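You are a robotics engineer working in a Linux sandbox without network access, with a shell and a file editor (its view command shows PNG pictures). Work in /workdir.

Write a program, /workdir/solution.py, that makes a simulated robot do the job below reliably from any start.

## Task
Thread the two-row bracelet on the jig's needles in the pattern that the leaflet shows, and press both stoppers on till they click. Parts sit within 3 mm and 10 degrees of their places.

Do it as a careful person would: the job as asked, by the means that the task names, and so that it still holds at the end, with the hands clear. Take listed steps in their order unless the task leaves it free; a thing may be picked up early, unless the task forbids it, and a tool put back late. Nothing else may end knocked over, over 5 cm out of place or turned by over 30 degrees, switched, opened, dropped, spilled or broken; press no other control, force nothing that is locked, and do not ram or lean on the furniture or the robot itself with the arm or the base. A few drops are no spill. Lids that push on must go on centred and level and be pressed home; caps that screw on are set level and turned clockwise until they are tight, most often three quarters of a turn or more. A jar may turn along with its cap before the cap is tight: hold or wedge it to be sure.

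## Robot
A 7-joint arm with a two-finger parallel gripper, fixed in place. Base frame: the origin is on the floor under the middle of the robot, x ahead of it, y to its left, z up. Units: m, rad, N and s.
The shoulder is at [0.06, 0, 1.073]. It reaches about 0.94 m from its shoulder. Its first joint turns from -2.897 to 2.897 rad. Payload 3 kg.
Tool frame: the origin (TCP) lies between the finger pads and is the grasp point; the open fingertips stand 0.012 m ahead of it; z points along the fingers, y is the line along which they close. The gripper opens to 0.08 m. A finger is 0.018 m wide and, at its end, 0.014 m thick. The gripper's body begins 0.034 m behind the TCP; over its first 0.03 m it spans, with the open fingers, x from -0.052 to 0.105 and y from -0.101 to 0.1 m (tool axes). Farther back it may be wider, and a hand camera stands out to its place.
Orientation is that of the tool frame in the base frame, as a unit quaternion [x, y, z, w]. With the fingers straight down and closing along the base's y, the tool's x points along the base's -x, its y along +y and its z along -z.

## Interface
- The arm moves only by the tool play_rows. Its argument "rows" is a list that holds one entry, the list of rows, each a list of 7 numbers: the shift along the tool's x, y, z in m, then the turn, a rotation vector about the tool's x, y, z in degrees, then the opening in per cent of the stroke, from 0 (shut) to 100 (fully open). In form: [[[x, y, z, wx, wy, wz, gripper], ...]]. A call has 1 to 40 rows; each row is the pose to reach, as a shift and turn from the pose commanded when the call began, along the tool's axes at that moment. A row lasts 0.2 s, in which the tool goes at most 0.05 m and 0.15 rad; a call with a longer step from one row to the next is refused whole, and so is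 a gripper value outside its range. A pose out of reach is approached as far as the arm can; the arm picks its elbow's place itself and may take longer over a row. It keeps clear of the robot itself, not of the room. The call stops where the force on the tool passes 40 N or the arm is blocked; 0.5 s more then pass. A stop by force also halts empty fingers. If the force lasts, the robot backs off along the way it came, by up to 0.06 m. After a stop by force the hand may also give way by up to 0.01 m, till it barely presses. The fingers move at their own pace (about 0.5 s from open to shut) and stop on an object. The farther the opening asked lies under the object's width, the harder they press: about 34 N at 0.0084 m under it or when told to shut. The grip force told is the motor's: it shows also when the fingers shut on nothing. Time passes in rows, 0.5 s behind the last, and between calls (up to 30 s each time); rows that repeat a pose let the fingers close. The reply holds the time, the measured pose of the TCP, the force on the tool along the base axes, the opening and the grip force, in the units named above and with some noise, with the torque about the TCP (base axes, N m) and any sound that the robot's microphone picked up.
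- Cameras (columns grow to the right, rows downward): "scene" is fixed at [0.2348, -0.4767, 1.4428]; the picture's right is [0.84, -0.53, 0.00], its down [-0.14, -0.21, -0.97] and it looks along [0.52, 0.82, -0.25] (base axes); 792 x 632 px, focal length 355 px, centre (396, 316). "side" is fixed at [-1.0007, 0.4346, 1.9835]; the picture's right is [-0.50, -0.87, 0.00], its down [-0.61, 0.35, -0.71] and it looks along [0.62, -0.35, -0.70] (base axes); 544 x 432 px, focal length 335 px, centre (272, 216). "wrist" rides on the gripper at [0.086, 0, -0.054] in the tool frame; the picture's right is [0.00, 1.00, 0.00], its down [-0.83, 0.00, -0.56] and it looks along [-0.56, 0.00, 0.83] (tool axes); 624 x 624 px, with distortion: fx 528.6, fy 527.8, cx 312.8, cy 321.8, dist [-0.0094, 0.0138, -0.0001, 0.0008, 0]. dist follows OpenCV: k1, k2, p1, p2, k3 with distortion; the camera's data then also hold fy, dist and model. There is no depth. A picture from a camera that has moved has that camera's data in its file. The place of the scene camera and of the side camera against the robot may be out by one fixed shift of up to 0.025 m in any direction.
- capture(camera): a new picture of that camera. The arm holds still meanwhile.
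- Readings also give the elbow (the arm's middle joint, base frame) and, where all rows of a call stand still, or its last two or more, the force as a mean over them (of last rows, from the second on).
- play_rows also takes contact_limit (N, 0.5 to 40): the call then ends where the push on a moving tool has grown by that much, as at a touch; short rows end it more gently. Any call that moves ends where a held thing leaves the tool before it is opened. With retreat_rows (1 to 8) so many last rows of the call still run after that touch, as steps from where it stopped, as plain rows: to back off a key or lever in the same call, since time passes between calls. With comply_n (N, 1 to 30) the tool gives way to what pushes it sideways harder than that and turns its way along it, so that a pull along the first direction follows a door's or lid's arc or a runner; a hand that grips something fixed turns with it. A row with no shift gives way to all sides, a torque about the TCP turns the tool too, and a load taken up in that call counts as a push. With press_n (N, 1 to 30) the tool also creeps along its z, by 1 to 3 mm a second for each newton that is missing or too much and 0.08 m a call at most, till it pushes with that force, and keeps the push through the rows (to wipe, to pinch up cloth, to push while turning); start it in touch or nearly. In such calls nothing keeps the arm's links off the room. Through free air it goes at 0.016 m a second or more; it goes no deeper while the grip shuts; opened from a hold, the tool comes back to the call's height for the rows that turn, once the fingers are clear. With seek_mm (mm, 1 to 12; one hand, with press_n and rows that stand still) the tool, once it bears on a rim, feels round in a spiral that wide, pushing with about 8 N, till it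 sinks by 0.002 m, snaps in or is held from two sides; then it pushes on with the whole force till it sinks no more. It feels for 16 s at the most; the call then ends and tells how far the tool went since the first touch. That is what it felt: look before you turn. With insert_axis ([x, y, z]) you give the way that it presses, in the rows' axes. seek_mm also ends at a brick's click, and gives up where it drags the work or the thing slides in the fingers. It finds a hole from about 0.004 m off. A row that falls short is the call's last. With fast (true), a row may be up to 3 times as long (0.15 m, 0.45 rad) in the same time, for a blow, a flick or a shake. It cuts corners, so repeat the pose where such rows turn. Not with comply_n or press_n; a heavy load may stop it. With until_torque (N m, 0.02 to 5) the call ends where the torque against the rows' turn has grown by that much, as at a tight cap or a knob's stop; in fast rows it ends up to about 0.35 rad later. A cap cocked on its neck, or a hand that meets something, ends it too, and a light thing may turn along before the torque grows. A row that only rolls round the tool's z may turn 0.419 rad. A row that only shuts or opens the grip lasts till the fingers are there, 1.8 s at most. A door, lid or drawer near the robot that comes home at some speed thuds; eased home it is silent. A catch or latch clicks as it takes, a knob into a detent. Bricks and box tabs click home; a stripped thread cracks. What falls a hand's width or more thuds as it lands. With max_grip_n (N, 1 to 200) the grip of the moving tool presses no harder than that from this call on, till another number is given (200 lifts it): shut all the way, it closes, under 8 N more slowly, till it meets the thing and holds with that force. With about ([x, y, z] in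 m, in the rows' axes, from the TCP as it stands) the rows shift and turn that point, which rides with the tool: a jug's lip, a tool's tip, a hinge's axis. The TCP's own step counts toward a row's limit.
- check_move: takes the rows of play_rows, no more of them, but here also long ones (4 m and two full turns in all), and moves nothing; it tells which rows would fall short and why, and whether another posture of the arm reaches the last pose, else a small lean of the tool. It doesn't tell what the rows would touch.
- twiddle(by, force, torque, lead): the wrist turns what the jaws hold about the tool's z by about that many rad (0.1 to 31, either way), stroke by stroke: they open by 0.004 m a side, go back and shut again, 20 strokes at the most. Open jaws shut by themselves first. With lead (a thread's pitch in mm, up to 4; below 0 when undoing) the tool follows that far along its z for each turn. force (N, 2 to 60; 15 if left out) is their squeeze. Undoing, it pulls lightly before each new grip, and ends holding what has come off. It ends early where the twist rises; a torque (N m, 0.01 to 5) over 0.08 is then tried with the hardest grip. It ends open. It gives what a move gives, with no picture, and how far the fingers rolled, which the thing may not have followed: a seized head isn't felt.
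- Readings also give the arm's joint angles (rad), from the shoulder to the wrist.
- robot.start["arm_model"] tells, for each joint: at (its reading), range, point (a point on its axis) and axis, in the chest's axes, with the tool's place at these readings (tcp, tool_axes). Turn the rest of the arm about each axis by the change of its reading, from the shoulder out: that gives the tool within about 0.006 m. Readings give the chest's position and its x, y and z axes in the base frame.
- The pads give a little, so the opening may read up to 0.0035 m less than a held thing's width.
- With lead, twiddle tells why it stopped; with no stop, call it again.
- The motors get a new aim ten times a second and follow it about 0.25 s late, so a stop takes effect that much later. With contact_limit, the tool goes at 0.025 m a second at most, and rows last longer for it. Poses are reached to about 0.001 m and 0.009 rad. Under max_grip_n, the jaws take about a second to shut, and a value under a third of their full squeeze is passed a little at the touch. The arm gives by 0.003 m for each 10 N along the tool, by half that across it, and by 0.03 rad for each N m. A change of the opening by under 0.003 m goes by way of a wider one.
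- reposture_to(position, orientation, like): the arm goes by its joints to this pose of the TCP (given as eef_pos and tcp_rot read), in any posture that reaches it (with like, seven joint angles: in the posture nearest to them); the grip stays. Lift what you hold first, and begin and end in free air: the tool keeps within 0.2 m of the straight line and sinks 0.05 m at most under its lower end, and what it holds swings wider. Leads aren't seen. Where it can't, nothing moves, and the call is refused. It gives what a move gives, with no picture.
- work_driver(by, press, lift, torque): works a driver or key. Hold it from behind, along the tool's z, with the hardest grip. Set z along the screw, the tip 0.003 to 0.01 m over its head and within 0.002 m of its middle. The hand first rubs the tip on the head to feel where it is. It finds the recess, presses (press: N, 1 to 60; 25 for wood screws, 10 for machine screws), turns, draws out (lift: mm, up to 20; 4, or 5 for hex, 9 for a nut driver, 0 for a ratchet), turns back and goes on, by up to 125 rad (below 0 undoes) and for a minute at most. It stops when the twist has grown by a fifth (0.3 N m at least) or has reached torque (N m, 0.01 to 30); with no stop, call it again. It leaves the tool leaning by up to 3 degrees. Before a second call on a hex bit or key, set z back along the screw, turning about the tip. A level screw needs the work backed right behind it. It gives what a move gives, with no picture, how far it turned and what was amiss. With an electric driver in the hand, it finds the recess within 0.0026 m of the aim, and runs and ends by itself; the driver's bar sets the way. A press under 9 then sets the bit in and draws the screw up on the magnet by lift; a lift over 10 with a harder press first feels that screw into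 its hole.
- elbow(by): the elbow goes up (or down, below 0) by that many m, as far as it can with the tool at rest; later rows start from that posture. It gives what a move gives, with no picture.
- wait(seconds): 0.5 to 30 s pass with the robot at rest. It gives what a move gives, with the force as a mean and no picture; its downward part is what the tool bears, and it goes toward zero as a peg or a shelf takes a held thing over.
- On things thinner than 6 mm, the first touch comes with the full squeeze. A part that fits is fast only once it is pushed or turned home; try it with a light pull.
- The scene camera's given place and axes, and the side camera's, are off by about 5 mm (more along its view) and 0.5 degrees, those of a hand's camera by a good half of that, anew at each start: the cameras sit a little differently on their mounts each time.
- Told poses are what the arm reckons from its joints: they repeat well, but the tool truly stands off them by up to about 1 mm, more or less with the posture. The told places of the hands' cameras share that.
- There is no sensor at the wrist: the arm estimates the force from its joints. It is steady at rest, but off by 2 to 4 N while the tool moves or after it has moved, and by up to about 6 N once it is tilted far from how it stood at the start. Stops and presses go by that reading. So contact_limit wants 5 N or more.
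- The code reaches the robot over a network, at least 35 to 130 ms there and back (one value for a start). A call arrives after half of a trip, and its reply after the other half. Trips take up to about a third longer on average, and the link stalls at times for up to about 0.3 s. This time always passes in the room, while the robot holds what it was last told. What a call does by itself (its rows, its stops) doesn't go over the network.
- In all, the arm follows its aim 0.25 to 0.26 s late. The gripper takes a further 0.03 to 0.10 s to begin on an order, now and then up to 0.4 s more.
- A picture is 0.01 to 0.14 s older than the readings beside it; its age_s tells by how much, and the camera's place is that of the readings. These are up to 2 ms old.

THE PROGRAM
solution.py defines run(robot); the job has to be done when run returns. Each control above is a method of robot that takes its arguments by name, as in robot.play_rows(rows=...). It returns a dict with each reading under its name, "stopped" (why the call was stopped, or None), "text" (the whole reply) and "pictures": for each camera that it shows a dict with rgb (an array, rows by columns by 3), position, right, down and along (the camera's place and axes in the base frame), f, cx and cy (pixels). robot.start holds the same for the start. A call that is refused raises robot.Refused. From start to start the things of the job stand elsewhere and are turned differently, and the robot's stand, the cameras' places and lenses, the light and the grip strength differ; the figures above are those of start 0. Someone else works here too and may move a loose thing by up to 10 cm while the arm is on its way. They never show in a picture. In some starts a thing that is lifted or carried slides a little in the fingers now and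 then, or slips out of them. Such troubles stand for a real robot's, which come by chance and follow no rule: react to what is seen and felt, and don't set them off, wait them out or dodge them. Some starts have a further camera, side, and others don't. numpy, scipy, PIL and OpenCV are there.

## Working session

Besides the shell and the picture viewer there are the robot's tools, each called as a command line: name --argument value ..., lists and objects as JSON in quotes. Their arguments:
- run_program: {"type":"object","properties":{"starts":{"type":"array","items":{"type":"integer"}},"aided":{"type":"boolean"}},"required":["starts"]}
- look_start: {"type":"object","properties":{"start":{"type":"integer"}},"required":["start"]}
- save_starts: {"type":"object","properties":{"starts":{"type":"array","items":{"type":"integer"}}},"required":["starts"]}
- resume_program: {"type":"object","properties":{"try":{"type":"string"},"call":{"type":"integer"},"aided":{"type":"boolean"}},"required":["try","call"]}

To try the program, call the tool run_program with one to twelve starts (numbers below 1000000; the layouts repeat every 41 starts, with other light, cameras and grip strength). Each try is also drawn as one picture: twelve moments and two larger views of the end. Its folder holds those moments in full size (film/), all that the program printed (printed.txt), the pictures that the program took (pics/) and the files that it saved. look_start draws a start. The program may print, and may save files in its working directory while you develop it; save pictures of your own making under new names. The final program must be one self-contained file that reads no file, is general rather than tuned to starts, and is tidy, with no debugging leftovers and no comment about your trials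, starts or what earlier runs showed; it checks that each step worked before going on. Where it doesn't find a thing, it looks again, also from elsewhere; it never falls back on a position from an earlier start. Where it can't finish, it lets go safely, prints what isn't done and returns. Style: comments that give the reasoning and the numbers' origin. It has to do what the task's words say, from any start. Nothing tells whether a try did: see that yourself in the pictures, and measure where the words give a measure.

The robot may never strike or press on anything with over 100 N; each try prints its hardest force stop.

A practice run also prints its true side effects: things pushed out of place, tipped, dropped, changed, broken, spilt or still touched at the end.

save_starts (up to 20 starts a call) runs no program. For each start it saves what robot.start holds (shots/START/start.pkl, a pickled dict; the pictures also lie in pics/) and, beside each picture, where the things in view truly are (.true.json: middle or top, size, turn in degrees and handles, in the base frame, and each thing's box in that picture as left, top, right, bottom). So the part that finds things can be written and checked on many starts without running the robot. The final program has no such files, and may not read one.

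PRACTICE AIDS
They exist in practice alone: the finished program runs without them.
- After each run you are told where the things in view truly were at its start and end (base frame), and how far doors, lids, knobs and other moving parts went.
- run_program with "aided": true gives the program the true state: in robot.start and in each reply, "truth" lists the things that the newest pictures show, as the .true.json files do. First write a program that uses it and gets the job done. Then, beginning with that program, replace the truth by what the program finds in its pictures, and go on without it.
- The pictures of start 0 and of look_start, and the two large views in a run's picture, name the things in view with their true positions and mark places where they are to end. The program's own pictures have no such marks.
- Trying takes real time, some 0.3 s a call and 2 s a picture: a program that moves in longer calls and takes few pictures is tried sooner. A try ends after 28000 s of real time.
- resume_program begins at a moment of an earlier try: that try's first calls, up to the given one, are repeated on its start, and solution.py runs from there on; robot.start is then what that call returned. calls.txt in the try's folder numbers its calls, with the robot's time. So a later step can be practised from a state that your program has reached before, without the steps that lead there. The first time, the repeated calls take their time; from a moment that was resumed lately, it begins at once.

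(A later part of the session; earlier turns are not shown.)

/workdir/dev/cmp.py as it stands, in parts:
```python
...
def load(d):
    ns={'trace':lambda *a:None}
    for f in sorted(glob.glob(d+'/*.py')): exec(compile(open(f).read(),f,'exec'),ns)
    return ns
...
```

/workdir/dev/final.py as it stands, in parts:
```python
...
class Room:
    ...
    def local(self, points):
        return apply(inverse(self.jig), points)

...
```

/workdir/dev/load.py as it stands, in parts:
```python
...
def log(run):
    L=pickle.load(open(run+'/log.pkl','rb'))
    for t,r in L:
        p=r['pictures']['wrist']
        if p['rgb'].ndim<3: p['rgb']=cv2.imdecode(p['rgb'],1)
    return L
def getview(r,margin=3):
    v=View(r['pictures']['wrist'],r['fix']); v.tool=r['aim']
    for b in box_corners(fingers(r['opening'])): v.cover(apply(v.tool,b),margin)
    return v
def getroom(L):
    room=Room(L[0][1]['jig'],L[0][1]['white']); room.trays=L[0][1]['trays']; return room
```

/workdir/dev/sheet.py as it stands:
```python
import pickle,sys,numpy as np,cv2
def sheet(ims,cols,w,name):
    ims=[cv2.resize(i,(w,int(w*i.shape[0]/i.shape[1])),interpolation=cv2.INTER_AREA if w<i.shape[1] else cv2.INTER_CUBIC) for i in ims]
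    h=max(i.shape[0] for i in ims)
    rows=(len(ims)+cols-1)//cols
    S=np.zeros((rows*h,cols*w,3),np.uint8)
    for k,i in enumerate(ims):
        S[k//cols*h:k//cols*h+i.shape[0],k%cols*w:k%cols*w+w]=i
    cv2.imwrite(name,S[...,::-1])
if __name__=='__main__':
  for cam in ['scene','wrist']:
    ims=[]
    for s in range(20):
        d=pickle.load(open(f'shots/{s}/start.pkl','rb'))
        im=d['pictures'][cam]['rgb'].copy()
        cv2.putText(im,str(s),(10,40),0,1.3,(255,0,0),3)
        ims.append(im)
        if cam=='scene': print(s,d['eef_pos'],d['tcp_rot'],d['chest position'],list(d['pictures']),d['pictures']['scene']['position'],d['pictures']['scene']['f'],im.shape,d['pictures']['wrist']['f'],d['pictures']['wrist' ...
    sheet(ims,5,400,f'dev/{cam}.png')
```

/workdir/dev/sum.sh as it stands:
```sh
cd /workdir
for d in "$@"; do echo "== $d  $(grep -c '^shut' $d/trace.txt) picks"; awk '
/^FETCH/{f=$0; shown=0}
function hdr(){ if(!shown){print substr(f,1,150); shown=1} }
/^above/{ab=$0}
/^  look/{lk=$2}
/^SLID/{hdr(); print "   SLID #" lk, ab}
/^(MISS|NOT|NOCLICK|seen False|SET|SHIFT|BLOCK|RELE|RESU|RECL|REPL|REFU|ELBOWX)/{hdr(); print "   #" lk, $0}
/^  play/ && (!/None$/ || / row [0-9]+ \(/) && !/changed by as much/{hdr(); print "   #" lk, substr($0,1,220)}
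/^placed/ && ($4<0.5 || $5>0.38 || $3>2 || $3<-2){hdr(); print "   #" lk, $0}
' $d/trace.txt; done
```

run_program --starts '[42,43,44,45,46,47,48,49,50,51,52,53]' --aided true

```text
start 42: the program ran to its end; ended at 708 s after 481 calls; force stops 0; side effects: none; picture: runs/030_start42/film.png
truly, at the start (base frame, m): end bar middle [0.625, -0.138, 0.749], turned 135.0 degrees; teal barrel bead middle [0.676, 0.417, 0.747], turned 156.0 degrees; cream barrel bead middle [0.487, -0.018, 0.747], turned -112.0 degrees; spacer bar middle [0.566, -0.232, 0.748], turned 93.0 degrees; cream barrel bead middle [0.583, 0.516, 0.747], turned -50.0 degrees; orange barrel bead middle [0.446, 0.1, 0.747], turned -177.0 degrees; spacer bar middle [0.405, 0.028, 0.744], turned -70.0 degrees; orange barrel bead middle [0.677, 0.51, 0.747], turned -104.0 degrees; teal barrel bead middle [0.585, 0.376, 0.751], turned -175.0 degrees; teal barrel bead middle [0.504, 0.095, 0.747], turned -45.0 degrees; orange barrel bead middle [0.445, 0.268, 0.747], turned -114.0 degrees; spacer bar middle [0.438, -0.1, 0.744], turned 115.0 degrees; orange barrel bead middle [0.432, 0.144, 0.747], turned -173.0 degrees; cream barrel bead middle [0.447, 0.207, 0.747], turned 70.0 degrees; spacer bar middle [0.441, -0.191, 0.744], turned 83.0 degrees; cream barrel bead middle [0.41, 0.341, 0.747], turned -166.0 degrees
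truly, at the end (base frame, m): end bar middle [0.574, 0.07, 0.765], turned 87.0 degrees; teal barrel bead middle [0.574, 0.081, 0.838], turned -150.0 degrees; cream barrel bead middle [0.574, 0.081, 0.8], turned -112.0 degrees; spacer bar middle [0.574, 0.071, 0.789], turned 90.0 degrees; cream barrel bead middle [0.574, 0.06, 0.861], turned -35.0 degrees; orange barrel bead middle [0.573, 0.081, 0.823], turned 158.0 degrees; spacer bar middle [0.574, 0.071, 0.811], turned -90.0 degrees; orange barrel bead middle [0.574, 0.081, 0.861], turned -59.0 degrees; teal barrel bead middle [0.574, 0.081, 0.777], turned -175.0 degrees; teal barrel bead middle [0.574, 0.061, 0.883], turned 45.0 degrees; orange barrel bead middle [0.573, 0.061, 0.838], turned 156.0 degrees; spacer bar middle [0.574, 0.07, 0.849], turned 91.0 degrees; orange barrel bead middle [0.574, 0.06, 0.8], turned -173.0 degrees; cream barrel bead middle [0.574, 0.08, 0.883], turned 160.0 degrees; spacer bar middle [0.574, 0.071, 0.872], turned 90.0 degrees; cream barrel bead middle [0.574, 0.061, 0.777], turned -166.0 degrees
The bracelet is threaded as the leaflet shows, and both stoppers have clicked.

start 43: the program ran to its end; ended at 716 s after 488 calls; force stops 0; side effects: none; picture: runs/030_start43/film.png
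truly, at the start (base frame, m): end bar middle [0.519, 0.338, 0.749], turned 5.0 degrees; teal barrel bead middle [0.257, 0.453, 0.747], turned -123.0 degrees; cream barrel bead middle [0.108, 0.473, 0.747], turned 88.0 degrees; spacer bar middle [0.301, 0.375, 0.744], turned 50.0 degrees; cream barrel bead middle [0.301, 0.643, 0.747], turned -51.0 degrees; orange barrel bead middle [-0.039, 0.641, 0.747], turned 176.0 degrees; spacer bar middle [0.312, 0.284, 0.744], turned -169.0 degrees; orange barrel bead middle [0.223, 0.541, 0.751], turned -96.0 degrees; teal barrel bead middle [0.023, 0.724, 0.747], turned -42.0 degrees; orange barrel bead middle [0.023, 0.568, 0.747], turned 128.0 degrees; spacer bar middle [0.582, 0.311, 0.748], turned 117.0 degrees; orange barrel bead middle [0.217, 0.411, 0.747], turned -44.0 degrees; cream barrel bead middle [0.32, 0.581, 0.747], turned -87.0 degrees; spacer bar middle [0.662, 0.379, 0.744], turned 128.0 degrees; cream barrel bead middle [0.167, 0.716, 0.751], turned 55.0 degrees; teal barrel bead middle [0.075, 0.714, 0.751], turned 77.0 degrees
truly, at the end (base frame, m): end bar middle [0.356, 0.456, 0.765], turned -45.0 degrees; teal barrel bead middle [0.362, 0.448, 0.823], turned -133.0 degrees; cream barrel bead middle [0.363, 0.448, 0.777], turned 89.0 degrees; spacer bar middle [0.355, 0.455, 0.811], turned 135.0 degrees; cream barrel bead middle [0.349, 0.464, 0.8], turned 23.0 degrees; orange barrel bead middle [0.349, 0.462, 0.823], turned 175.0 degrees; spacer bar middle [0.357, 0.455, 0.789], turned 134.0 degrees; orange barrel bead middle [0.363, 0.449, 0.8], turned -97.0 degrees; teal barrel bead middle [0.349, 0.463, 0.777], turned -41.0 degrees; teal barrel bead middle [0.364, 0.449, 0.883], turned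 -103.0 degrees; orange barrel bead middle [0.364, 0.449, 0.838], turned 128.0 degrees; spacer bar middle [0.356, 0.455, 0.872], turned 135.0 degrees; orange barrel bead middle [0.348, 0.463, 0.861], turned -49.0 degrees; cream barrel bead middle [0.348, 0.462, 0.883], turned -88.0 degrees; spacer bar middle [0.356, 0.455, 0.849], turned -44.0 degrees; cream barrel bead middle [0.363, 0.449, 0.861], turned -35.0 degrees
The bracelet is threaded as the leaflet shows, and both stoppers have clicked.

start 44: the program ran to its end; ended at 702 s after 486 calls; force stops 0; side effects: none; picture: runs/030_start44/film.png
truly, at the start (base frame, m): end bar middle [0.465, -0.296, 0.745], turned -81.0 degrees; cream barrel bead middle [0.629, 0.118, 0.747], turned 7.0 degrees; spacer bar middle [0.614, -0.055, 0.744], turned -36.0 degrees; cream barrel bead middle [0.526, 0.088, 0.747], turned -92.0 degrees; orange barrel bead middle [0.614, 0.211, 0.751], turned -17.0 degrees; spacer bar middle [0.553, 0.015, 0.744], turned 63.0 degrees; orange barrel bead middle [0.665, 0.238, 0.751], turned -59.0 degrees; spacer bar middle [0.464, 0.006, 0.744], turned 48.0 degrees; orange barrel bead middle [0.486, 0.126, 0.747], turned 65.0 degrees; spacer bar middle [0.659, -0.246, 0.748], turned 149.0 degrees; cream barrel bead middle [0.463, 0.07, 0.747], turned -9.0 degrees; teal barrel bead middle [0.451, 0.185, 0.747], turned -55.0 degrees; end bar middle [0.502, 0.04, 0.745], turned 129.0 degrees; bead stopper middle [0.516, -0.055, 0.747], turned -27.0 degrees; bead stopper middle [0.713, -0.376, 0.747], turned 75.0 degrees
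truly, at the end (base frame, m): end bar middle [0.609, 0.036, 0.765], turned -88.0 degrees; teal barrel bead middle [0.609, 0.025, 0.823], turned -176.0 degrees; cream barrel bead middle [0.61, 0.046, 0.883], turned -14.0 degrees; spacer bar middle [0.61, 0.036, 0.849], turned -90.0 degrees; cream barrel bead middle [0.61, 0.025, 0.861], turned 4.0 degrees; orange barrel bead middle [0.609, 0.046, 0.823], turned -19.0 degrees; spacer bar middle [0.609, 0.035, 0.872], turned 90.0 degrees; orange barrel bead middle [0.61, 0.046, 0.861], turned -149.0 degrees; teal barrel bead middle [0.61, 0.026, 0.883], turned 23.0 degrees; teal barrel bead middle [0.61, 0.046, 0.838], turned 50.0 degrees; orange barrel bead middle [0.61, 0.026, 0.838], turned -35.0 degrees; spacer bar middle [0.61, 0.035, 0.789], turned 90.0 degrees; orange barrel bead middle [0.61, 0.026, 0.8], turned 66.0 degrees; cream barrel bead middle [0.609, 0.026, 0.777], turned 35.0 degrees; spacer bar middle [0.61, 0.036, 0.811], turned 91.0 degrees; cream barrel bead middle [0.609, 0.045, 0.8], turned -16.0 degrees
The bracelet is threaded as the leaflet shows, and both stoppers have clicked.

start 45: the program ran to its end; ended at 666 s after 475 calls; force stops 0; side effects: none; picture: runs/030_start45/film.png
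truly, at the start (base frame, m): end bar middle [0.396, 0.324, 0.745], turned 85.0 degrees; teal barrel bead middle [0.175, 0.408, 0.747], turned 4.0 degrees; cream barrel bead middle [0.342, 0.475, 0.747], turned -30.0 degrees; spacer bar middle [0.519, 0.263, 0.748], turned 64.0 degrees; cream barrel bead middle [0.074, 0.523, 0.747], turned 78.0 degrees; orange barrel bead middle [0.281, 0.742, 0.747], turned -69.0 degrees; spacer bar middle [0.699, 0.314, 0.744], turned 98.0 degrees; orange barrel bead middle [0.009, 0.605, 0.747], turned -45.0 degrees; teal barrel bead middle [0.114, 0.722, 0.747], turned -41.0 degrees; teal barrel bead middle [0.331, 0.315, 0.747], turned 133.0 degrees; orange barrel bead middle [0.356, 0.61, 0.747], turned -10.0 degrees; spacer bar middle [0.629, 0.339, 0.744], turned -141.0 degrees; orange barrel bead middle [0.208, 0.588, 0.751], turned 139.0 degrees; cream barrel bead middle [0.028, 0.654, 0.747], turned 144.0 degrees; spacer bar middle [0.291, 0.373, 0.744], turned -139.0 degrees; cream barrel bead middle [0.224, 0.39, 0.747], turned -106.0 degrees
truly, at the end (base frame, m): end bar middle [0.406, 0.406, 0.896], turned 135.0 degrees; teal barrel bead middle [0.399, 0.413, 0.777], turned 9.0 degrees; cream barrel bead middle [0.398, 0.414, 0.883], turned -67.0 degrees; spacer bar middle [0.406, 0.406, 0.872], turned -45.0 degrees; cream barrel bead middle [0.398, 0.413, 0.8], turned 77.0 degrees; orange barrel bead middle [0.413, 0.399, 0.838], turned -39.0 degrees; spacer bar middle [0.407, 0.405, 0.789], turned 135.0 degrees; orange barrel bead middle [0.398, 0.413, 0.823], turned -45.0 degrees; teal barrel bead middle [0.413, 0.399, 0.823], turned -32.0 degrees; teal barrel bead middle [0.398, 0.413, 0.838], turned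 178.0 degrees; orange barrel bead middle [0.399, 0.412, 0.861], turned 49.0 degrees; spacer bar middle [0.407, 0.406, 0.849], turned -45.0 degrees; orange barrel bead middle [0.412, 0.399, 0.8], turned 138.0 degrees; cream barrel bead middle [0.413, 0.399, 0.777], turned 144.0 degrees; spacer bar middle [0.406, 0.406, 0.811], turned -45.0 degrees; cream barrel bead middle [0.412, 0.399, 0.861], turned -96.0 degrees
The bracelet is threaded as the leaflet shows, and both stoppers have clicked.

start 46: the program ran to its end; ended at 813 s after 555 calls; force stops 0; side effects: none; picture: runs/030_start46/film.png
truly, at the start (base frame, m): end bar middle [0.345, -0.043, 0.745], turned 118.0 degrees; teal barrel bead middle [0.599, 0.684, 0.747], turned -36.0 degrees; cream barrel bead middle [0.432, 0.327, 0.747], turned 147.0 degrees; spacer bar middle [0.389, 0.259, 0.744], turned -155.0 degrees; cream barrel bead middle [0.513, 0.354, 0.747], turned 77.0 degrees; orange barrel bead middle [0.346, 0.286, 0.747], turned -12.0 degrees; spacer bar middle [0.557, -0.148, 0.744], turned 4.0 degrees; orange barrel bead middle [0.654, 0.568, 0.747], turned 14.0 degrees; teal barrel bead middle [0.454, 0.369, 0.747], turned 111.0 degrees; teal barrel bead middle [0.343, 0.57, 0.747], turned -44.0 degrees; orange barrel bead middle [0.373, 0.364, 0.747], turned -140.0 degrees; spacer bar middle [0.339, 0.032, 0.744], turned -40.0 degrees; orange barrel bead middle [0.336, 0.474, 0.747], turned 66.0 degrees; cream barrel bead middle [0.359, 0.729, 0.747], turned 9.0 degrees; spacer bar middle [0.638, 0.053, 0.744], turned 144.0 degrees; cream barrel bead middle [0.64, 0.491, 0.747], turned 43.0 degrees
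truly, at the end (base frame, m): end bar middle [0.504, 0.283, 0.896], turned 90.0 degrees; teal barrel bead middle [0.503, 0.273, 0.883], turned 35.0 degrees; cream barrel bead middle [0.502, 0.273, 0.861], turned -110.0 degrees; spacer bar middle [0.503, 0.283, 0.789], turned -91.0 degrees; cream barrel bead middle [0.503, 0.293, 0.883], turned 58.0 degrees; orange barrel bead middle [0.503, 0.273, 0.8], turned -12.0 degrees; spacer bar middle [0.503, 0.283, 0.849], turned 89.0 degrees; orange barrel bead middle [0.504, 0.293, 0.861], turned -49.0 degrees; teal barrel bead middle [0.504, 0.293, 0.838], turned 145.0 degrees; teal barrel bead middle [0.503, 0.293, 0.777], turned -43.0 degrees; orange barrel bead middle [0.503, 0.293, 0.823], turned -141.0 degrees; spacer bar middle [0.504, 0.282, 0.811], turned 90.0 degrees; orange barrel bead middle [0.503, 0.274, 0.838], turned 67.0 degrees; cream barrel bead middle [0.503, 0.294, 0.8], turned 19.0 degrees; spacer bar middle [0.502, 0.283, 0.872], turned 89.0 degrees; cream barrel bead middle [0.503, 0.273, 0.777], turned 133.0 degrees
The bracelet is threaded as the leaflet shows, and both stoppers have clicked.

start 47: the program ran to its end; ended at 661 s after 478 calls; force stops 0; side effects: none; picture: runs/030_start47/film.png
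truly, at the start (base frame, m): end bar middle [0.634, 0.367, 0.745], turned -172.0 degrees; teal barrel bead middle [0.28, 0.694, 0.747], turned -106.0 degrees; cream barrel bead middle [0.178, 0.807, 0.747], turned -178.0 degrees; spacer bar middle [0.332, 0.28, 0.744], turned 34.0 degrees; cream barrel bead middle [0.151, 0.443, 0.747], turned -132.0 degrees; orange barrel bead middle [0.19, 0.449, 0.747], turned -25.0 degrees; spacer bar middle [0.295, 0.342, 0.744], turned -109.0 degrees; orange barrel bead middle [-0.06, 0.663, 0.747], turned -17.0 degrees; teal barrel bead middle [0.269, 0.442, 0.747], turned 47.0 degrees; teal barrel bead middle [0.22, 0.389, 0.747], turned -89.0 degrees; spacer bar middle [0.559, 0.397, 0.744], turned -30.0 degrees; orange barrel bead middle [0.088, 0.645, 0.751], turned -96.0 degrees; cream barrel bead middle [0.25, 0.603, 0.751], turned -109.0 degrees; spacer bar middle [0.285, 0.4, 0.744], turned 164.0 degrees; cream barrel bead middle [0.216, 0.57, 0.751], turned -93.0 degrees; teal barrel bead middle [0.284, 0.753, 0.747], turned -174.0 degrees
truly, at the end (base frame, m): end bar middle [0.356, 0.455, 0.896], turned 134.0 degrees; teal barrel bead middle [0.363, 0.448, 0.823], turned -141.0 degrees; cream barrel bead middle [0.348, 0.463, 0.883], turned -112.0 degrees; spacer bar middle [0.355, 0.456, 0.811], turned -45.0 degrees; cream barrel bead middle [0.363, 0.449, 0.777], turned -116.0 degrees; orange barrel bead middle [0.349, 0.463, 0.823], turned -24.0 degrees; spacer bar middle [0.356, 0.455, 0.789], turned -44.0 degrees; orange barrel bead middle [0.349, 0.463, 0.861], turned -14.0 degrees; teal barrel bead middle [0.363, 0.448, 0.883], turned 161.0 degrees; teal barrel bead middle [0.348, 0.463, 0.777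], turned -88.0 degrees; orange barrel bead middle [0.362, 0.449, 0.838], turned 170.0 degrees; spacer bar middle [0.356, 0.456, 0.849], turned -43.0 degrees; orange barrel bead middle [0.363, 0.449, 0.8], turned -96.0 degrees; cream barrel bead middle [0.362, 0.449, 0.861], turned -145.0 degrees; spacer bar middle [0.356, 0.456, 0.872], turned 135.0 degrees; cream barrel bead middle [0.349, 0.463, 0.8], turned -93.0 degrees
The bracelet is threaded as the leaflet shows, and both stoppers have clicked.

start 48: the program ran to its end; ended at 676 s after 490 calls; force stops 0; side effects: none; picture: runs/030_start48/film.png
truly, at the start (base frame, m): end bar middle [0.18, -0.642, 0.749], turned 141.0 degrees; teal barrel bead middle [0.677, -0.064, 0.747], turned 149.0 degrees; cream barrel bead middle [0.462, -0.11, 0.747], turned 95.0 degrees; spacer bar middle [0.344, -0.472, 0.744], turned 146.0 degrees; cream barrel bead middle [0.623, -0.123, 0.751], turned 17.0 degrees; orange barrel bead middle [0.786, -0.172, 0.747], turned 67.0 degrees; spacer bar middle [0.277, -0.765, 0.744], turned -57.0 degrees; orange barrel bead middle [0.434, -0.273, 0.747], turned 86.0 degrees; teal barrel bead middle [0.358, -0.318, 0.747], turned -26.0 degrees; teal barrel bead middle [0.339, -0.375, 0.747], turned 136.0 degrees; orange barrel bead middle [0.589, -0.002, 0.747], turned 0.0 degrees; spacer bar middle [0.274, -0.37, 0.744], turned 171.0 degrees; orange barrel bead middle [0.688, -0.321, 0.747], turned 16.0 degrees; cream barrel bead middle [0.3, -0.305, 0.747], turned 22.0 degrees; spacer bar middle [0.153, -0.428, 0.744], turned 70.0 degrees; cream barrel bead middle [0.405, -0.334, 0.747], turned 134.0 degrees
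truly, at the end (base frame, m): end bar middle [0.406, -0.405, 0.896], turned -135.0 degrees; teal barrel bead middle [0.413, -0.398, 0.777], turned 150.0 degrees; cream barrel bead middle [0.413, -0.398, 0.8], turned 96.0 degrees; spacer bar middle [0.406, -0.406, 0.849], turned 45.0 degrees; cream barrel bead middle [0.399, -0.413, 0.777], turned 33.0 degrees; orange barrel bead middle [0.398, -0.413, 0.838], turned 111.0 degrees; spacer bar middle [0.405, -0.406, 0.872], turned 46.0 degrees; orange barrel bead middle [0.413, -0.398, 0.861], turned 176.0 degrees; teal barrel bead middle [0.413, -0.398, 0.838], turned 45.0 degrees; teal barrel bead middle [0.399, -0.413, 0.883], turned -144.0 degrees; orange barrel bead middle [0.399, -0.412, 0.8], turned 0.0 degrees; spacer bar middle [0.405, -0.406, 0.811], turned -135.0 degrees; orange barrel bead middle [0.413, -0.399, 0.823], turned 1.0 degrees; cream barrel bead middle [0.399, -0.413, 0.861], turned 23.0 degrees; spacer bar middle [0.406, -0.406, 0.789], turned 45.0 degrees; cream barrel bead middle [0.412, -0.399, 0.883], turned 44.0 degrees
The bracelet is threaded as the leaflet shows, and both stoppers have clicked.

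start 49: the program ran to its end; ended at 755 s after 509 calls; force stops 0; side effects: none; picture: runs/030_start49/film.png
truly, at the start (base frame, m): end bar middle [0.523, 0.388, 0.745], turned -152.0 degrees; teal barrel bead middle [-0.001, 0.487, 0.747], turned -82.0 degrees; cream barrel bead middle [0.006, 0.63, 0.751], turned -130.0 degrees; spacer bar middle [0.208, 0.397, 0.744], turned 133.0 degrees; cream barrel bead middle [0.248, 0.327, 0.747], turned -125.0 degrees; orange barrel bead middle [0.173, 0.476, 0.747], turned 162.0 degrees; spacer bar middle [0.147, 0.33, 0.744], turned 179.0 degrees; orange barrel bead middle [0.089, 0.42, 0.747], turned 40.0 degrees; teal barrel bead middle [0.043, 0.841, 0.747], turned 178.0 degrees; teal barrel bead middle [0.203, 0.284, 0.747], turned -90.0 degrees; orange barrel bead middle [0.206, 0.662, 0.747], turned 124.0 degrees; spacer bar middle [0.478, 0.216, 0.748], turned -10.0 degrees; orange barrel bead middle [0.077, 0.501, 0.751], turned 88.0 degrees; cream barrel bead middle [-0.112, 0.709, 0.747], turned 39.0 degrees; spacer bar middle [0.504, 0.159, 0.748], turned 165.0 degrees; cream barrel bead middle [0.144, 0.394, 0.747], turned 40.0 degrees
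truly, at the end (base frame, m): end bar middle [0.256, 0.456, 0.896], turned 135.0 degrees; teal barrel bead middle [0.249, 0.463, 0.777], turned -80.0 degrees; cream barrel bead middle [0.263, 0.449, 0.777], turned -130.0 degrees; spacer bar middle [0.255, 0.456, 0.872], turned 134.0 degrees; cream barrel bead middle [0.263, 0.449, 0.861], turned -119.0 degrees; orange barrel bead middle [0.262, 0.449, 0.838], turned 167.0 degrees; spacer bar middle [0.256, 0.456, 0.849], turned 135.0 degrees; orange barrel bead middle [0.262, 0.449, 0.8], turned 9.0 degrees; teal barrel bead middle [0.262, 0.449, 0.883], turned -132.0 degrees; orange barrel bead middle [0.248, 0.463, 0.823], turned -147.0 degrees; spacer bar middle [0.256, 0.456, 0.789], turned -45.0 degrees; orange barrel bead middle [0.248, 0.463, 0.861], turned 153.0 degrees; cream barrel bead middle [0.249, 0.463, 0.8], turned 38.0 degrees; spacer bar middle [0.256, 0.456, 0.811], turned 135.0 degrees; cream barrel bead middle [0.249, 0.463, 0.883], turned 10.0 degrees; teal barrel bead middle [0.249, 0.463, 0.838], turned -113.0 degrees
The bracelet is threaded as the leaflet shows, and both stoppers have clicked.

start 50: the program ran to its end; ended at 709 s after 501 calls; force stops 0; side effects: none; picture: runs/030_start50/film.png
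truly, at the start (base frame, m): end bar middle [0.26, -0.403, 0.749], turned 17.0 degrees; teal barrel bead middle [0.857, -0.021, 0.747], turned -153.0 degrees; cream barrel bead middle [0.523, 0.037, 0.747], turned -90.0 degrees; spacer bar middle [0.237, -0.262, 0.744], turned 134.0 degrees; cream barrel bead middle [0.3, -0.187, 0.747], turned 128.0 degrees; orange barrel bead middle [0.77, 0.055, 0.751], turned -165.0 degrees; spacer bar middle [0.36, -0.576, 0.744], turned 55.0 degrees; orange barrel bead middle [0.781, -0.084, 0.747], turned -67.0 degrees; teal barrel bead middle [0.827, 0.074, 0.747], turned 101.0 degrees; teal barrel bead middle [0.664, 0.083, 0.751], turned 71.0 degrees; orange barrel bead middle [0.507, -0.073, 0.747], turned -162.0 degrees; spacer bar middle [0.428, -0.485, 0.744], turned -119.0 degrees; orange barrel bead middle [0.569, -0.164, 0.747], turned 14.0 degrees; cream barrel bead middle [0.361, -0.124, 0.747], turned 132.0 degrees; spacer bar middle [0.404, -0.105, 0.744], turned 92.0 degrees; cream barrel bead middle [0.731, 0.085, 0.751], turned -44.0 degrees
truly, at the end (base frame, m): end bar middle [0.506, -0.206, 0.765], turned 45.0 degrees; teal barrel bead middle [0.499, -0.212, 0.884], turned -123.0 degrees; cream barrel bead middle [0.513, -0.199, 0.8], turned -90.0 degrees; spacer bar middle [0.505, -0.206, 0.812], turned -134.0 degrees; cream barrel bead middle [0.513, -0.198, 0.884], turned 171.0 degrees; orange barrel bead middle [0.498, -0.213, 0.8], turned -166.0 degrees; spacer bar middle [0.506, -0.206, 0.872], turned -133.0 degrees; orange barrel bead middle [0.498, -0.213, 0.838], turned -67.0 degrees; teal barrel bead middle [0.513, -0.199, 0.777], turned 115.0 degrees; teal barrel bead middle [0.513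, -0.198, 0.838], turned 159.0 degrees; orange barrel bead middle [0.513, -0.198, 0.823], turned -146.0 degrees; spacer bar middle [0.505, -0.206, 0.849], turned -135.0 degrees; orange barrel bead middle [0.513, -0.198, 0.861], turned 17.0 degrees; cream barrel bead middle [0.498, -0.213, 0.861], turned 132.0 degrees; spacer bar middle [0.506, -0.205, 0.789], turned 45.0 degrees; cream barrel bead middle [0.499, -0.212, 0.777], turned -44.0 degrees
The bracelet is threaded as the leaflet shows, and both stoppers have clicked.

start 51: the program ran to its end; ended at 697 s after 478 calls; force stops 0; side effects: none; picture: runs/030_start51/film.png
truly, at the start (base frame, m): end bar middle [0.577, -0.271, 0.749], turned 107.0 degrees; teal barrel bead middle [0.459, 0.055, 0.747], turned -150.0 degrees; cream barrel bead middle [0.457, 0.359, 0.751], turned -108.0 degrees; spacer bar middle [0.56, -0.213, 0.748], turned -28.0 degrees; cream barrel bead middle [0.583, 0.333, 0.751], turned -40.0 degrees; orange barrel bead middle [0.403, 0.415, 0.747], turned -104.0 degrees; spacer bar middle [0.518, -0.081, 0.744], turned -113.0 degrees; orange barrel bead middle [0.496, 0.175, 0.751], turned 42.0 degrees; teal barrel bead middle [0.507, 0.11, 0.747], turned -147.0 degrees; teal barrel bead middle [0.632, 0.449, 0.747], turned 114.0 degrees; orange barrel bead middle [0.557, 0.123, 0.747], turned 41.0 degrees; spacer bar middle [0.453, -0.051, 0.744], turned 39.0 degrees; orange barrel bead middle [0.638, 0.262, 0.747], turned -180.0 degrees; cream barrel bead middle [0.432, 0.46, 0.747], turned 87.0 degrees; spacer bar middle [0.386, 0.056, 0.744], turned -27.0 degrees; cream barrel bead middle [0.406, 0.155, 0.747], turned 154.0 degrees
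truly, at the end (base frame, m): end bar middle [0.539, 0.035, 0.765], turned 89.0 degrees; teal barrel bead middle [0.538, 0.046, 0.838], turned -55.0 degrees; cream barrel bead middle [0.538, 0.025, 0.861], turned -173.0 degrees; spacer bar middle [0.538, 0.035, 0.849], turned -90.0 degrees; cream barrel bead middle [0.539, 0.046, 0.883], turned 35.0 degrees; spacer bar middle [0.538, 0.035, 0.789], turned -87.0 degrees; orange barrel bead middle [0.539, 0.026, 0.838], turned 42.0 degrees; teal barrel bead middle [0.538, 0.025, 0.883], turned -138.0 degrees; teal barrel bead middle [0.538, 0.025, 0.823], turned 158.0 degrees; orange barrel bead middle [0.538, 0.046, 0.861], turned 12.0 degrees; spacer bar middle [0.538, 0.036, 0.811], turned 92.0 degrees; orange barrel bead middle [0.539, 0.025, 0.8], turned -120.0 degrees; cream barrel bead middle [0.538, 0.025, 0.777], turned 87.0 degrees; spacer bar middle [0.538, 0.036, 0.872], turned -90.0 degrees; cream barrel bead middle [0.538, 0.045, 0.8], turned 173.0 degrees; teal barrel bead middle [0.539, 0.045, 0.777], turned -130.0 degrees
The bracelet is threaded as the leaflet shows, and both stoppers have clicked.

start 52: the program ran to its end; ended at 769 s after 532 calls; force stops 0; side effects: none; picture: runs/030_start52/film.png
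truly, at the start (base frame, m): end bar middle [0.412, -0.128, 0.745], turned 2.0 degrees; teal barrel bead middle [0.484, 0.521, 0.751], turned 175.0 degrees; cream barrel bead middle [0.427, 0.339, 0.747], turned 16.0 degrees; spacer bar middle [0.596, -0.288, 0.744], turned -33.0 degrees; cream barrel bead middle [0.67, 0.373, 0.747], turned -18.0 degrees; orange barrel bead middle [0.429, 0.252, 0.747], turned 14.0 degrees; spacer bar middle [0.695, -0.057, 0.744], turned -118.0 degrees; orange barrel bead middle [0.445, 0.436, 0.747], turned 62.0 degrees; teal barrel bead middle [0.666, 0.57, 0.747], turned -129.0 degrees; teal barrel bead middle [0.482, 0.325, 0.751], turned 95.0 degrees; orange barrel bead middle [0.626, 0.324, 0.751], turned 104.0 degrees; spacer bar middle [0.638, -0.103, 0.748], turned 83.0 degrees; orange barrel bead middle [0.516, 0.094, 0.747], turned 0.0 degrees; cream barrel bead middle [0.453, 0.221, 0.747], turned 115.0 degrees; spacer bar middle [0.491, -0.123, 0.748], turned 68.0 degrees; cream barrel bead middle [0.718, 0.389, 0.747], turned 113.0 degrees
truly, at the end (base frame, m): end bar middle [0.574, 0.141, 0.896], turned 90.0 degrees; teal barrel bead middle [0.574, 0.131, 0.883], turned -100.0 degrees; cream barrel bead middle [0.574, 0.152, 0.8], turned 65.0 degrees; spacer bar middle [0.574, 0.141, 0.872], turned 89.0 degrees; cream barrel bead middle [0.574, 0.132, 0.861], turned 58.0 degrees; orange barrel bead middle [0.574, 0.152, 0.861], turned -6.0 degrees; spacer bar middle [0.574, 0.142, 0.789], turned -93.0 degrees; orange barrel bead middle [0.574, 0.132, 0.8], turned 156.0 degrees; teal barrel bead middle [0.574, 0.152, 0.838], turned -84.0 degrees; teal barrel bead middle [0.573, 0.131, 0.823], turned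 -175.0 degrees; orange barrel bead middle [0.574, 0.152, 0.823], turned -165.0 degrees; spacer bar middle [0.574, 0.142, 0.849], turned -91.0 degrees; orange barrel bead middle [0.573, 0.131, 0.838], turned 70.0 degrees; cream barrel bead middle [0.574, 0.131, 0.777], turned 115.0 degrees; spacer bar middle [0.574, 0.141, 0.811], turned -90.0 degrees; cream barrel bead middle [0.574, 0.151, 0.884], turned -143.0 degrees
The bracelet is threaded as the leaflet shows, and both stoppers have clicked.

start 53: the program ran to its end; ended at 755 s after 534 calls; force stops 0; side effects: none; picture: runs/030_start53/film.png
truly, at the start (base frame, m): end bar middle [0.674, -0.27, 0.745], turned 81.0 degrees; teal barrel bead middle [0.569, 0.136, 0.747], turned 107.0 degrees; spacer bar middle [0.417, -0.067, 0.744], turned 5.0 degrees; cream barrel bead middle [0.672, 0.343, 0.747], turned -112.0 degrees; orange barrel bead middle [0.656, 0.246, 0.747], turned 172.0 degrees; spacer bar middle [0.443, 0.079, 0.744], turned 146.0 degrees; orange barrel bead middle [0.492, 0.112, 0.747], turned -114.0 degrees; teal barrel bead middle [0.395, 0.273, 0.747], turned -107.0 degrees; orange barrel bead middle [0.698, 0.318, 0.747], turned -46.0 degrees; spacer bar middle [0.56, -0.255, 0.748], turned -52.0 degrees; orange barrel bead middle [0.415, 0.12, 0.747], turned -152.0 degrees; cream barrel bead middle [0.411, 0.175, 0.747], turned -106.0 degrees; spacer bar middle [0.46, -0.009, 0.744], turned 167.0 degrees; cream barrel bead middle [0.561, 0.212, 0.751], turned 158.0 degrees; teal barrel bead middle [0.381, 0.224, 0.747], turned -126.0 degrees; end bar middle [0.392, -0.021, 0.745], turned 35.0 degrees
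truly, at the end (base frame, m): end bar middle [0.538, 0.035, 0.896], turned 90.0 degrees; teal barrel bead middle [0.538, 0.046, 0.838], turned 92.0 degrees; cream barrel bead middle [0.538, 0.046, 0.883], turned -39.0 degrees; spacer bar middle [0.538, 0.035, 0.811], turned 90.0 degrees; cream barrel bead middle [0.539, 0.025, 0.777], turned -109.0 degrees; orange barrel bead middle [0.539, 0.025, 0.838], turned -126.0 degrees; spacer bar middle [0.538, 0.035, 0.849], turned -90.0 degrees; orange barrel bead middle [0.539, 0.046, 0.861], turned -110.0 degrees; teal barrel bead middle [0.538, 0.026, 0.883], turned -65.0 degrees; teal barrel bead middle [0.538, 0.025, 0.823], turned -161.0 degrees; orange barrel bead middle [0.539, 0.045, 0.823], turned -43.0 degrees; spacer bar middle [0.538, 0.035, 0.789], turned -90.0 degrees; orange barrel bead middle [0.538, 0.026, 0.8], turned -154.0 degrees; cream barrel bead middle [0.538, 0.046, 0.8], turned 159.0 degrees; spacer bar middle [0.538, 0.035, 0.872], turned -90.0 degrees; cream barrel bead middle [0.538, 0.026, 0.861], turned 158.0 degrees
The bracelet is threaded as the leaflet shows, and both stoppers have clicked.
```

```bash
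cd /workdir; sed -i 's/REPL|REFU|/REPL|REFU|CORN|/' dev/sum.sh; sh dev/sum.sh runs/030_* | cut -c1-200; grep -c "snap" runs/030_*/trace.txt
```

```text
== runs/030_start42  20 picks
FETCH spacer [-133.02 -262.18    4.  ] yaw=-7 pitch=0 skew=0 w=12 aside=0.0 lift=0 slack=6.0 gap=14.6 body=35 reach=95 cost=0.1
   #48 BLOCK gone [-0.   -0.08 -0.66] 0.02
FETCH spacer [-132.96 -261.74    4.  ] yaw=-7 pitch=0 skew=0 w=12 aside=0.0 lift=0 slack=6.0 gap=14.5 body=35 reach=95 cost=0.1
   #89 seen False [-132.96 -261.74    4.  ] 0.91 0.9 True
== runs/030_start43  20 picks
FETCH cream [ 48.5  317.03  11.43] yaw=85 pitch=0 skew=0 w=17 aside=0.0 lift=0 slack=6.0 gap=4.7 body=31 reach=67 cost=0.4
   #87 SHIFT spacer [  59.9  -261.98    8.  ] [-30.  -0.   0.]
== runs/030_start44  20 picks
FETCH cream [-82.55  53.22   7.43] yaw=-95 pitch=0 skew=0 w=17 aside=0.0 lift=0 slack=6.0 gap=15.2 body=25 reach=99 cost=0.5
   #86 SHIFT spacer [-55.78 -19.1    4.  ] [-47.63 -27.5    0.  ]
== runs/030_start45  20 picks
FETCH spacer [ 111.31 -204.54    4.  ] yaw=-96 pitch=0 skew=0 w=12 aside=0.0 lift=0 slack=6.0 gap=25.7 body=36 reach=123 cost=0.5
   SLID #76 above [0.   0.   1.41] 0.5
FETCH spacer [ -19.56 -180.69    8.  ] yaw=19 pitch=0 skew=0 w=39 aside=-1.5 lift=0 slack=6.0 gap=5.7 body=39 reach=81 cost=1.7
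   SLID #91 above [-0.01  0.    1.45] 0.2
== runs/030_start46  20 picks
FETCH spacer [ 134.94 -229.37    4.  ] yaw=-36 pitch=0 skew=0 w=39 aside=0.0 lift=0 slack=6.0 gap=21.4 body=21 reach=156 cost=1.9
   #48 BLOCK gone [0.   0.01 0.94] -0.0
FETCH spacer [ 133.95 -230.09    4.  ] yaw=-36 pitch=0 skew=0 w=39 aside=0.0 lift=0 slack=6.0 gap=21.4 body=22 reach=156 cost=1.8
   #89 seen False [ 133.95 -230.09    4.  ] 0.93 0.93 True
   #89 RESURVEY spacer
FETCH spacer [ 109.57 -322.05    4.  ] yaw=56 pitch=0 skew=0 w=12 aside=0.0 lift=0 slack=6.0 gap=14.6 body=22 reach=55 cost=0.4
   #101 SHIFT cream [10.08 71.2   7.43] [15.   25.98  0.  ]
FETCH cream [23.86 93.91  7.43] yaw=20 pitch=16 skew=0 w=17 aside=0.0 lift=0 slack=6.0 gap=13.1 body=18 reach=144 cost=2.1
   #108 SHIFT teal [ 96.89 400.68   7.43] [ -0. -90.   0.]
   #110 seen False [ 98.   323.88   7.43] 0.85 0.85 True
   #110 RESURVEY teal
== runs/030_start47  20 picks
== runs/030_start48  20 picks
FETCH orange [-74.14 114.64   7.43] yaw=-0 pitch=0 skew=0 w=17 aside=-1.5 lift=0 slack=6.0 gap=4.9 body=38 reach=124 cost=0.1
   #70 BLOCK gone [0.   0.99 1.13] 0.06
FETCH orange [103.63 434.96   7.43] yaw=-45 pitch=-16 skew=0 w=17 aside=0.0 lift=0 slack=6.0 gap=39.8 body=17 reach=94 cost=2.4
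   #74 CORNERED [-2.855, 0.25, 1.916, 2.585, -0.475, 0.424, 0.241]
FETCH orange [-73.75 114.22   7.43] yaw=-0 pitch=0 skew=0 w=17 aside=-1.5 lift=0 slack=6.0 gap=5.3 body=38 reach=124 cost=0.1
   #81 seen False [-73.75 114.22   7.43] 0.92 0.87 True
== runs/030_start49  20 picks
FETCH spacer [ -11.72 -326.98    8.  ] yaw=35 pitch=0 skew=0 w=12 aside=0.0 lift=0 slack=6.0 gap=17.7 body=36 reach=62 cost=0.2
   SLID #42 above [-0.    0.    1.75] 0.2
FETCH cream [-122.93   34.62    7.43] yaw=30 pitch=0 skew=0 w=17 aside=0.0 lift=0 slack=6.0 gap=1000.0 body=25 reach=104 cost=0.2
   #98 CORNERED [2.847, -1.143, -1.646, 2.599, -1.401, 1.168, -0.627]
   #103 placed cream -0.9 0.49 0.04
FETCH stopper [-139.13 -203.62    7.  ] yaw=5 pitch=0 skew=0 w=14 aside=0.0 lift=0 slack=6.0 gap=5.0 body=34 reach=23 cost=0.2
   #116 CORNERED [2.859, -0.778, -1.616, 2.313, -0.953, 1.045, -0.517]
   #116   play 12 [ 260.3  469.  1080.8] [-15.2   2.9  52.7] [0.3, -0.7, -1.0] 0.0127 691.6  row 7 (row 7: joint 1 at its end (1 is at the shoulder); short by 0.005 m and 0.07 rad) None
   #116   play 6 [ 260.3  469.  1080.8] [-13.4   3.   51.4] [1.1, -0.9, -0.9] 0.0127 693.4  row 1 (row 1: joint 1 at its end (1 is at the shoulder); short by 0.004 m and 0.052 rad) None
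== runs/030_start50  20 picks
FETCH orange [15.71 74.32  7.43] yaw=0 pitch=40 skew=0 w=17 aside=-3.0 lift=0 slack=6.0 gap=4.1 body=12 reach=153 cost=6.3
   #83 placed orange -0.6 0.81 0.42
FETCH spacer [ 158.19 -364.37    4.  ] yaw=-140 pitch=-8 skew=30 w=12 aside=4.5 lift=0 slack=6.0 gap=33.3 body=18 reach=78 cost=4.9
   #92 MISS 0.0 1.6
   #93 MISS 0.0 1.7
== runs/030_start51  20 picks
== runs/030_start52  20 picks
FETCH orange [-145.55  110.27    7.43] yaw=0 pitch=0 skew=0 w=17 aside=0.0 lift=0 slack=6.0 gap=9.2 body=38 reach=149 cost=0.0
   #43 BLOCK gone [-0.   -0.13  0.03] -0.01
FETCH spacer [  65.66 -244.46    8.  ] yaw=83 pitch=0 skew=0 w=39 aside=6.0 lift=0 slack=6.0 gap=2.8 body=39 reach=22 cost=4.3
   #78 RESURVEY orange
FETCH cream [142.87 247.67   7.43] yaw=-105 pitch=0 skew=0 w=17 aside=0.0 lift=0 slack=6.0 gap=56.5 body=26 reach=30 cost=0.5
   #105 SHIFT teal [-91.36 379.08  11.43] [ -0. -30.   0.]
FETCH stopper [ -33.98 -207.98   11.  ] yaw=0 pitch=0 skew=0 w=14 aside=0.0 lift=0 slack=6.0 gap=32.6 body=42 reach=107 cost=0.1
   #118 seen False [ -33.98 -207.98   11.  ] 0.95 0.0 True
== runs/030_start53  20 picks
FETCH teal [  9.73 443.99   7.43] yaw=-15 pitch=0 skew=0 w=17 aside=0.0 lift=0 slack=6.0 gap=34.0 body=27 reach=110 cost=0.1
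   #58 BLOCK gone [-0.   -0.66  2.31] 0.1
FETCH spacer [-79.03 -44.28   4.  ] yaw=-103 pitch=-8 skew=0 w=12 aside=4.5 lift=0 slack=6.0 gap=20.1 body=22 reach=75 cost=1.6
   #93 RESURVEY cream
   #100 RESURVEY cream
runs/030_start42/trace.txt:2
runs/030_start43/trace.txt:2
runs/030_start44/trace.txt:2
runs/030_start45/trace.txt:2
runs/030_start46/trace.txt:2
runs/030_start47/trace.txt:2
runs/030_start48/trace.txt:2
runs/030_start49/trace.txt:2
runs/030_start50/trace.txt:2
runs/030_start51/trace.txt:2
runs/030_start52/trace.txt:2
runs/030_start53/trace.txt:2
```

```bash
cd /workdir && awk '/look 5[5-9] /,/look 60 /' runs/030_start53/trace.txt | grep -v "  play" | cut -c1-170 | head -20; echo ...; awk '/look 92 /,/look 109 /' runs/030_start53/trace.txt | grep -v "  play" | cut -c1-170; echo; awk '/look 88 /,/look 96 /' runs/030_start50/trace.txt | cut -c1-170
```

```text
  look 55 above [-0.037, 0.01, 0.131, 2.452, 0.002, 0.675, -1.48]
above [-0.   -0.   -0.01] 0.0
  look 56 orange_front [-0.192, -0.276, 0.319, 2.808, 0.152, 0.339, -0.007]
placed orange 0.1 0.78 0.26
FETCH teal [  9.73 443.99   7.43] yaw=-15 pitch=0 skew=0 w=17 aside=0.0 lift=0 slack=6.0 gap=34.0 body=27 reach=110 cost=0.1
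  look 57 teal_look [0.358, 0.742, 0.492, 1.651, -0.426, 0.857, -0.288]
seen True [ 10.2  443.72   7.43] 0.87 0.93 True
plan yaw=-15 pitch=0 skew=0 w=17 aside=0.0 lift=0 slack=6.0 gap=33.8 body=27 reach=110 cost=0.1
  look 58 teal_down [0.424, 0.932, 0.403, 1.588, -0.499, 0.723, -0.25]
BLOCK gone [-0.   -0.66  2.31] 0.1
FETCH teal [-142.95  236.88    7.43] yaw=55 pitch=0 skew=0 w=17 aside=0.0 lift=0 slack=6.0 gap=5.8 body=33 reach=99 cost=0.3
  look 59 teal_look [-0.049, 0.129, 0.698, 2.623, -0.218, 0.429, -1.684]
seen True [-143.21  237.62    7.43] 0.84 0.94 True
plan yaw=55 pitch=0 skew=0 w=17 aside=0.0 lift=0 slack=6.0 gap=6.0 body=47 reach=99 cost=0.3
  look 60 teal_down [0.178, 0.468, 0.361, 2.524, -0.731, 0.234, -1.306]
...
  look 92 above [-1.511, 0.337, 1.538, 2.45, -0.319, 0.7, -1.304]
above [-0.02 -0.   -0.15] 0.3
  look 93 spacer_front [-2.372, 0.302, 2.396, 2.681, -0.475, 0.468, 0.428]
placed spacer -0.4 0.82 0.15
ELBOW [-2.147, -0.157, 2.171, 1.878, 0.105, 1.524, -0.093]
REPOSTURE [0.003, 0.099, 0.072, 1.873, -0.003, 1.522, 0.003]
RESURVEY cream
  look 94 sur [-0.239, 0.435, -0.22, 1.511, -0.093, 1.58, -0.44]
  look 95 sur [-0.044, 0.262, -0.103, 1.745, -0.03, 1.552, -0.143]
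  look 96 sur [0.138, 0.269, 0.035, 1.735, 0.061, 1.552, 0.161]
  look 97 sur [0.325, 0.463, 0.152, 1.463, 0.12, 1.597, 0.456]
  look 98 sur [0.604, 0.443, 0.237, 1.534, 0.003, 1.272, 0.819]
  look 99 sur [0.19, -0.03, -0.117, 2.429, -0.009, 0.74, 1.124]
  look 100 sur [0.227, -0.033, -0.154, 2.436, -0.003, 0.737, -2.105]
lost teal [ 10.2  443.72   7.43]
new teal [ 88.3  449.6    7.43] 0.9 0.94
RESURVEY cream
  look 101 sur [-0.236, 0.262, -0.557, 1.817, -0.059, 1.295, -0.775]
  look 102 sur [-0.01, 0.122, -0.412, 1.957, -0.119, 1.459, -0.387]
  look 103 sur [0.166, -0.021, -0.229, 2.117, -0.035, 1.463, -0.052]
  look 104 sur [0.328, 0.04, -0.042, 2.044, 0.12, 1.464, 0.248]
  look 105 sur [0.483, 0.283, 0.108, 1.733, 0.204, 1.482, 0.536]
  look 106 sur [0.211, -0.037, -0.136, 2.438, -0.012, 0.735, 1.131]
  look 107 sur [0.246, -0.033, -0.175, 2.435, -0.005, 0.74, -2.105]
new cream [-144.7   442.6     7.43] 0.84 0.95
FETCH cream [-144.7   442.6     7.43] yaw=-0 pitch=0 skew=0 w=17 aside=0.0 lift=0 slack=6.0 gap=41.0 body=47 reach=150 cost=0.0
  look 108 cream_look [0.794, 0.433, 0.168, 2.096, -0.127, 0.621, -0.518]
seen True [-144.38  442.66    7.43] 0.87 0.95 True
plan yaw=-0 pitch=0 skew=0 w=17 aside=0.0 lift=0 slack=6.0 gap=41.0 body=47 reach=150 cost=0.0
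  look 109 cream_down [0.84, 0.656, 0.11, 2.049, -0.148, 0.443, -0.508]

  look 88 cream_front [-0.229, -0.202, -0.183, 2.672, -0.302, 0.44, 0.632]
placed cream -1.4 0.7 0.03
FETCH spacer [ 158.19 -364.37    4.  ] yaw=-140 pitch=-8 skew=30 w=12 aside=4.5 lift=0 slack=6.0 gap=33.3 body=18 reach=78 cost=4.9
  play 15 [ 359.1 -578.8  856.5] [-0.9 -0.3 -1.5] [-0.5, -0.4, 0.0] 0.0367 504.4   None
  look 89 spacer_look [-0.691, 0.59, -0.405, 1.915, 0.25, 0.572, 0.431]
seen True [ 158.48 -364.95    4.  ] 0.82 0.89 True
plan yaw=-140 pitch=-8 skew=30 w=12 aside=4.5 lift=0 slack=6.0 gap=33.6 body=17 reach=78 cost=5.0
  play 2 [ 358.9 -579.4  778.5] [ 0.8  0.1 -0.3] [-0.6, -0.7, 0.4] 0.0367 507.0   None
  play 7 [ 358.9 -579.4  756.5] [ 0.1  0.4 -0. ] [-1.4, -0.9, 1.2] 0.0367 509.0   None
  look 90 spacer_down [-0.77, 0.801, -0.309, 1.847, 0.332, 0.428, 0.377]
down [-0.    0.24  0.15] 0.91
  play 1 [ 359.3 -579.2  756.8] [0.1 0.  0.5] [-0.3, -0.2, 0.4] 0.0112 511.3   None
  look 91 spacer_shut [-0.77, 0.801, -0.309, 1.848, 0.332, 0.428, 0.377]
shut [ 0.96  0.37 11.07] moved [3.12 0.13 0.  ] 0.77 0.77
carry [  0. -90.  48.]
  play 31 [ 505.2 -207.1  935.4] [ 0.9 -0.4 -0.3] [-0.2, 0.2, 0.6] 0.0111 520.1   None
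  look 92 above [-1.197, 0.035, 0.735, 2.442, 0.182, 0.637, -1.389]
above [0.01 0.   0.04] 1.2
  play 1 [ 505.2 -207.1  930.4] [ 0.4  0.4 -0.8] [-0.9, -1.3, 0.6] 0.0111 522.1   None
  play 8 [ 505.2 -207.1  902.4] [ -3.    0.4 -23.3] [-1.0, -0.2, 2.1] 0.0111 523.4   stopped in row 3: the force on the tool changed by as much as was asked; the commande
MISS 0.0 1.6
  play 1 [ 505.2 -207.1  935.4] [0.6 0.2 0.2] [0.1, -0.7, -1.8] 0.0111 524.2   None
carry None
  look 93 above [-1.19, 0.035, 0.728, 2.443, 0.183, 0.634, -1.389]
above [0.01 0.   0.04] 1.2
  play 1 [ 505.2 -207.1  930.4] [-0.1  0.7 -0.3] [-0.5, 0.8, -0.2] 0.0111 526.2   None
  play 8 [ 505.2 -207.1  902.4] [ -3.1   0.2 -23.1] [-0.8, 0.6, 0.9] 0.0111 527.5   stopped in row 3: the force on the tool changed by as much as was asked; the commanded
MISS 0.0 1.7
  play 1 [ 505.2 -207.1  935.4] [ 0.1 -0.1 -0.5] [-0.6, 0.1, -0.4] 0.0111 528.3   None
carry None
  look 94 above [-1.182, 0.037, 0.723, 2.438, 0.175, 0.644, -1.381]
above [ 0.   -0.    0.03] 1.2
  play 1 [ 506.3 -206.   930.4] [-0.3  0.2 -0.2] [-0.4, 0.2, 0.9] 0.0111 531.0   None
  play 8 [ 506.3 -206.   902.4] [ 0.1 -0.5  0. ] [-0.4, 1.1, 1.3] 0.0111 533.2   None
  play 1 [ 506.3 -206.   902.4] [ 0.1 -0.5  0. ] [-0.7, 0.3, 0.9] 0.0211 534.2   None
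  play 2 [ 506.3 -206.   956.3] [-0.   0.2  0.4] [-1.0, 0.1, -1.4] 0.0211 535.4   None
  play 15 [ 483.6 -184.9  974. ] [ 0.3 -0.   0.1] [-0.9, -2.4, -0.4] 0.0798 539.4   None
  look 95 spacer_front [-1.349, -0.339, 1.014, 2.637, 0.375, 0.475, 0.14]
placed spacer -0.2 0.73 0.17
  play 8 [ 522.7 -214.5 1081.3] [-0.2 -0.9  0.1] [-0.9, 0.3, -1.3] 0.0798 542.8   None
ELBOW [-1.365, 0.161, 0.981, 1.878, -0.106, 1.52, 0.091]
REPOSTURE [-0.45, 0.099, 0.017, 1.873, -0.003, 1.524, 0.002]
FETCH cream [-158.75 -132.11    7.43] yaw=-25 pitch=8 skew=0 w=17 aside=0.0 lift=0 slack=6.0 gap=24.9 body=35 reach=25 cost=0.8
  play 11 [ 300.8 -187.1  856.5] [-0.3  1.  -0. ] [0.3, 0.5, 0.4] 0.0293 549.8   None
  look 96 cream_look [-0.506, -0.197, -0.161, 2.965, -0.332, 0.464, -0.707]
```

```bash
cd /workdir && sed -i "s/View(r\['pictures'\]\['wrist'\],r\['fix'\])/View(r['pictures']['wrist'],r['fix'])/" dev/load.py && cat > dev/truthat.py <<'E'
exec(open('dev/load.py').read())
L=pickle.load(open(sys.argv[1]+'/log.pkl','rb')); room=getroom(L)
last={}
for i,(t,r) in enumerate(L):
    if int(sys.argv[3])<=i<=int(sys.argv[4]):
        print(i,t,[ (room.local(x['centre'])*1e3).round().astype(int).tolist() for x in r.get('truth',[]) if re.search(sys.argv[2],x['name']) and np.linalg.norm(room.local(x['centre'])[:2])>0.02])
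E
python dev/truthat.py runs/030_start53 cream 10 18;  python dev/truthat.py runs/030_start53 cream 92 110
```

```text
10 cal [[-145, 443, 6], [134, 308, 6], [-127, 140, 6], [23, 177, 10]]
11 leaf [[-127, 140, 6], [23, 177, 10]]
12 sur [[-127, 140, 6], [23, 177, 10]]
13 sur [[-127, 140, 6], [23, 177, 10]]
14 sur [[-127, 140, 6], [23, 177, 10]]
15 sur [[134, 308, 6], [-127, 140, 6], [23, 177, 10]]
16 sur [[-145, 443, 6], [134, 308, 6], [-127, 140, 6], [23, 177, 10]]
17 end_look [[-127, 140, 6], [23, 177, 10]]
18 end_down [[-127, 140, 6], [23, 177, 10]]
92 above []
93 spacer_front []
94 sur []
95 sur []
96 sur []
97 sur [[-145, 443, 6]]
98 sur [[-145, 443, 6]]
99 sur []
100 sur [[-145, 443, 6]]
101 sur []
102 sur []
103 sur []
104 sur []
105 sur [[-145, 443, 6]]
106 sur []
107 sur [[-145, 443, 6]]
108 cream_look [[-145, 443, 6]]
109 cream_down [[-145, 443, 6]]
110 cream_shut [[-145, 443, 7]]
```

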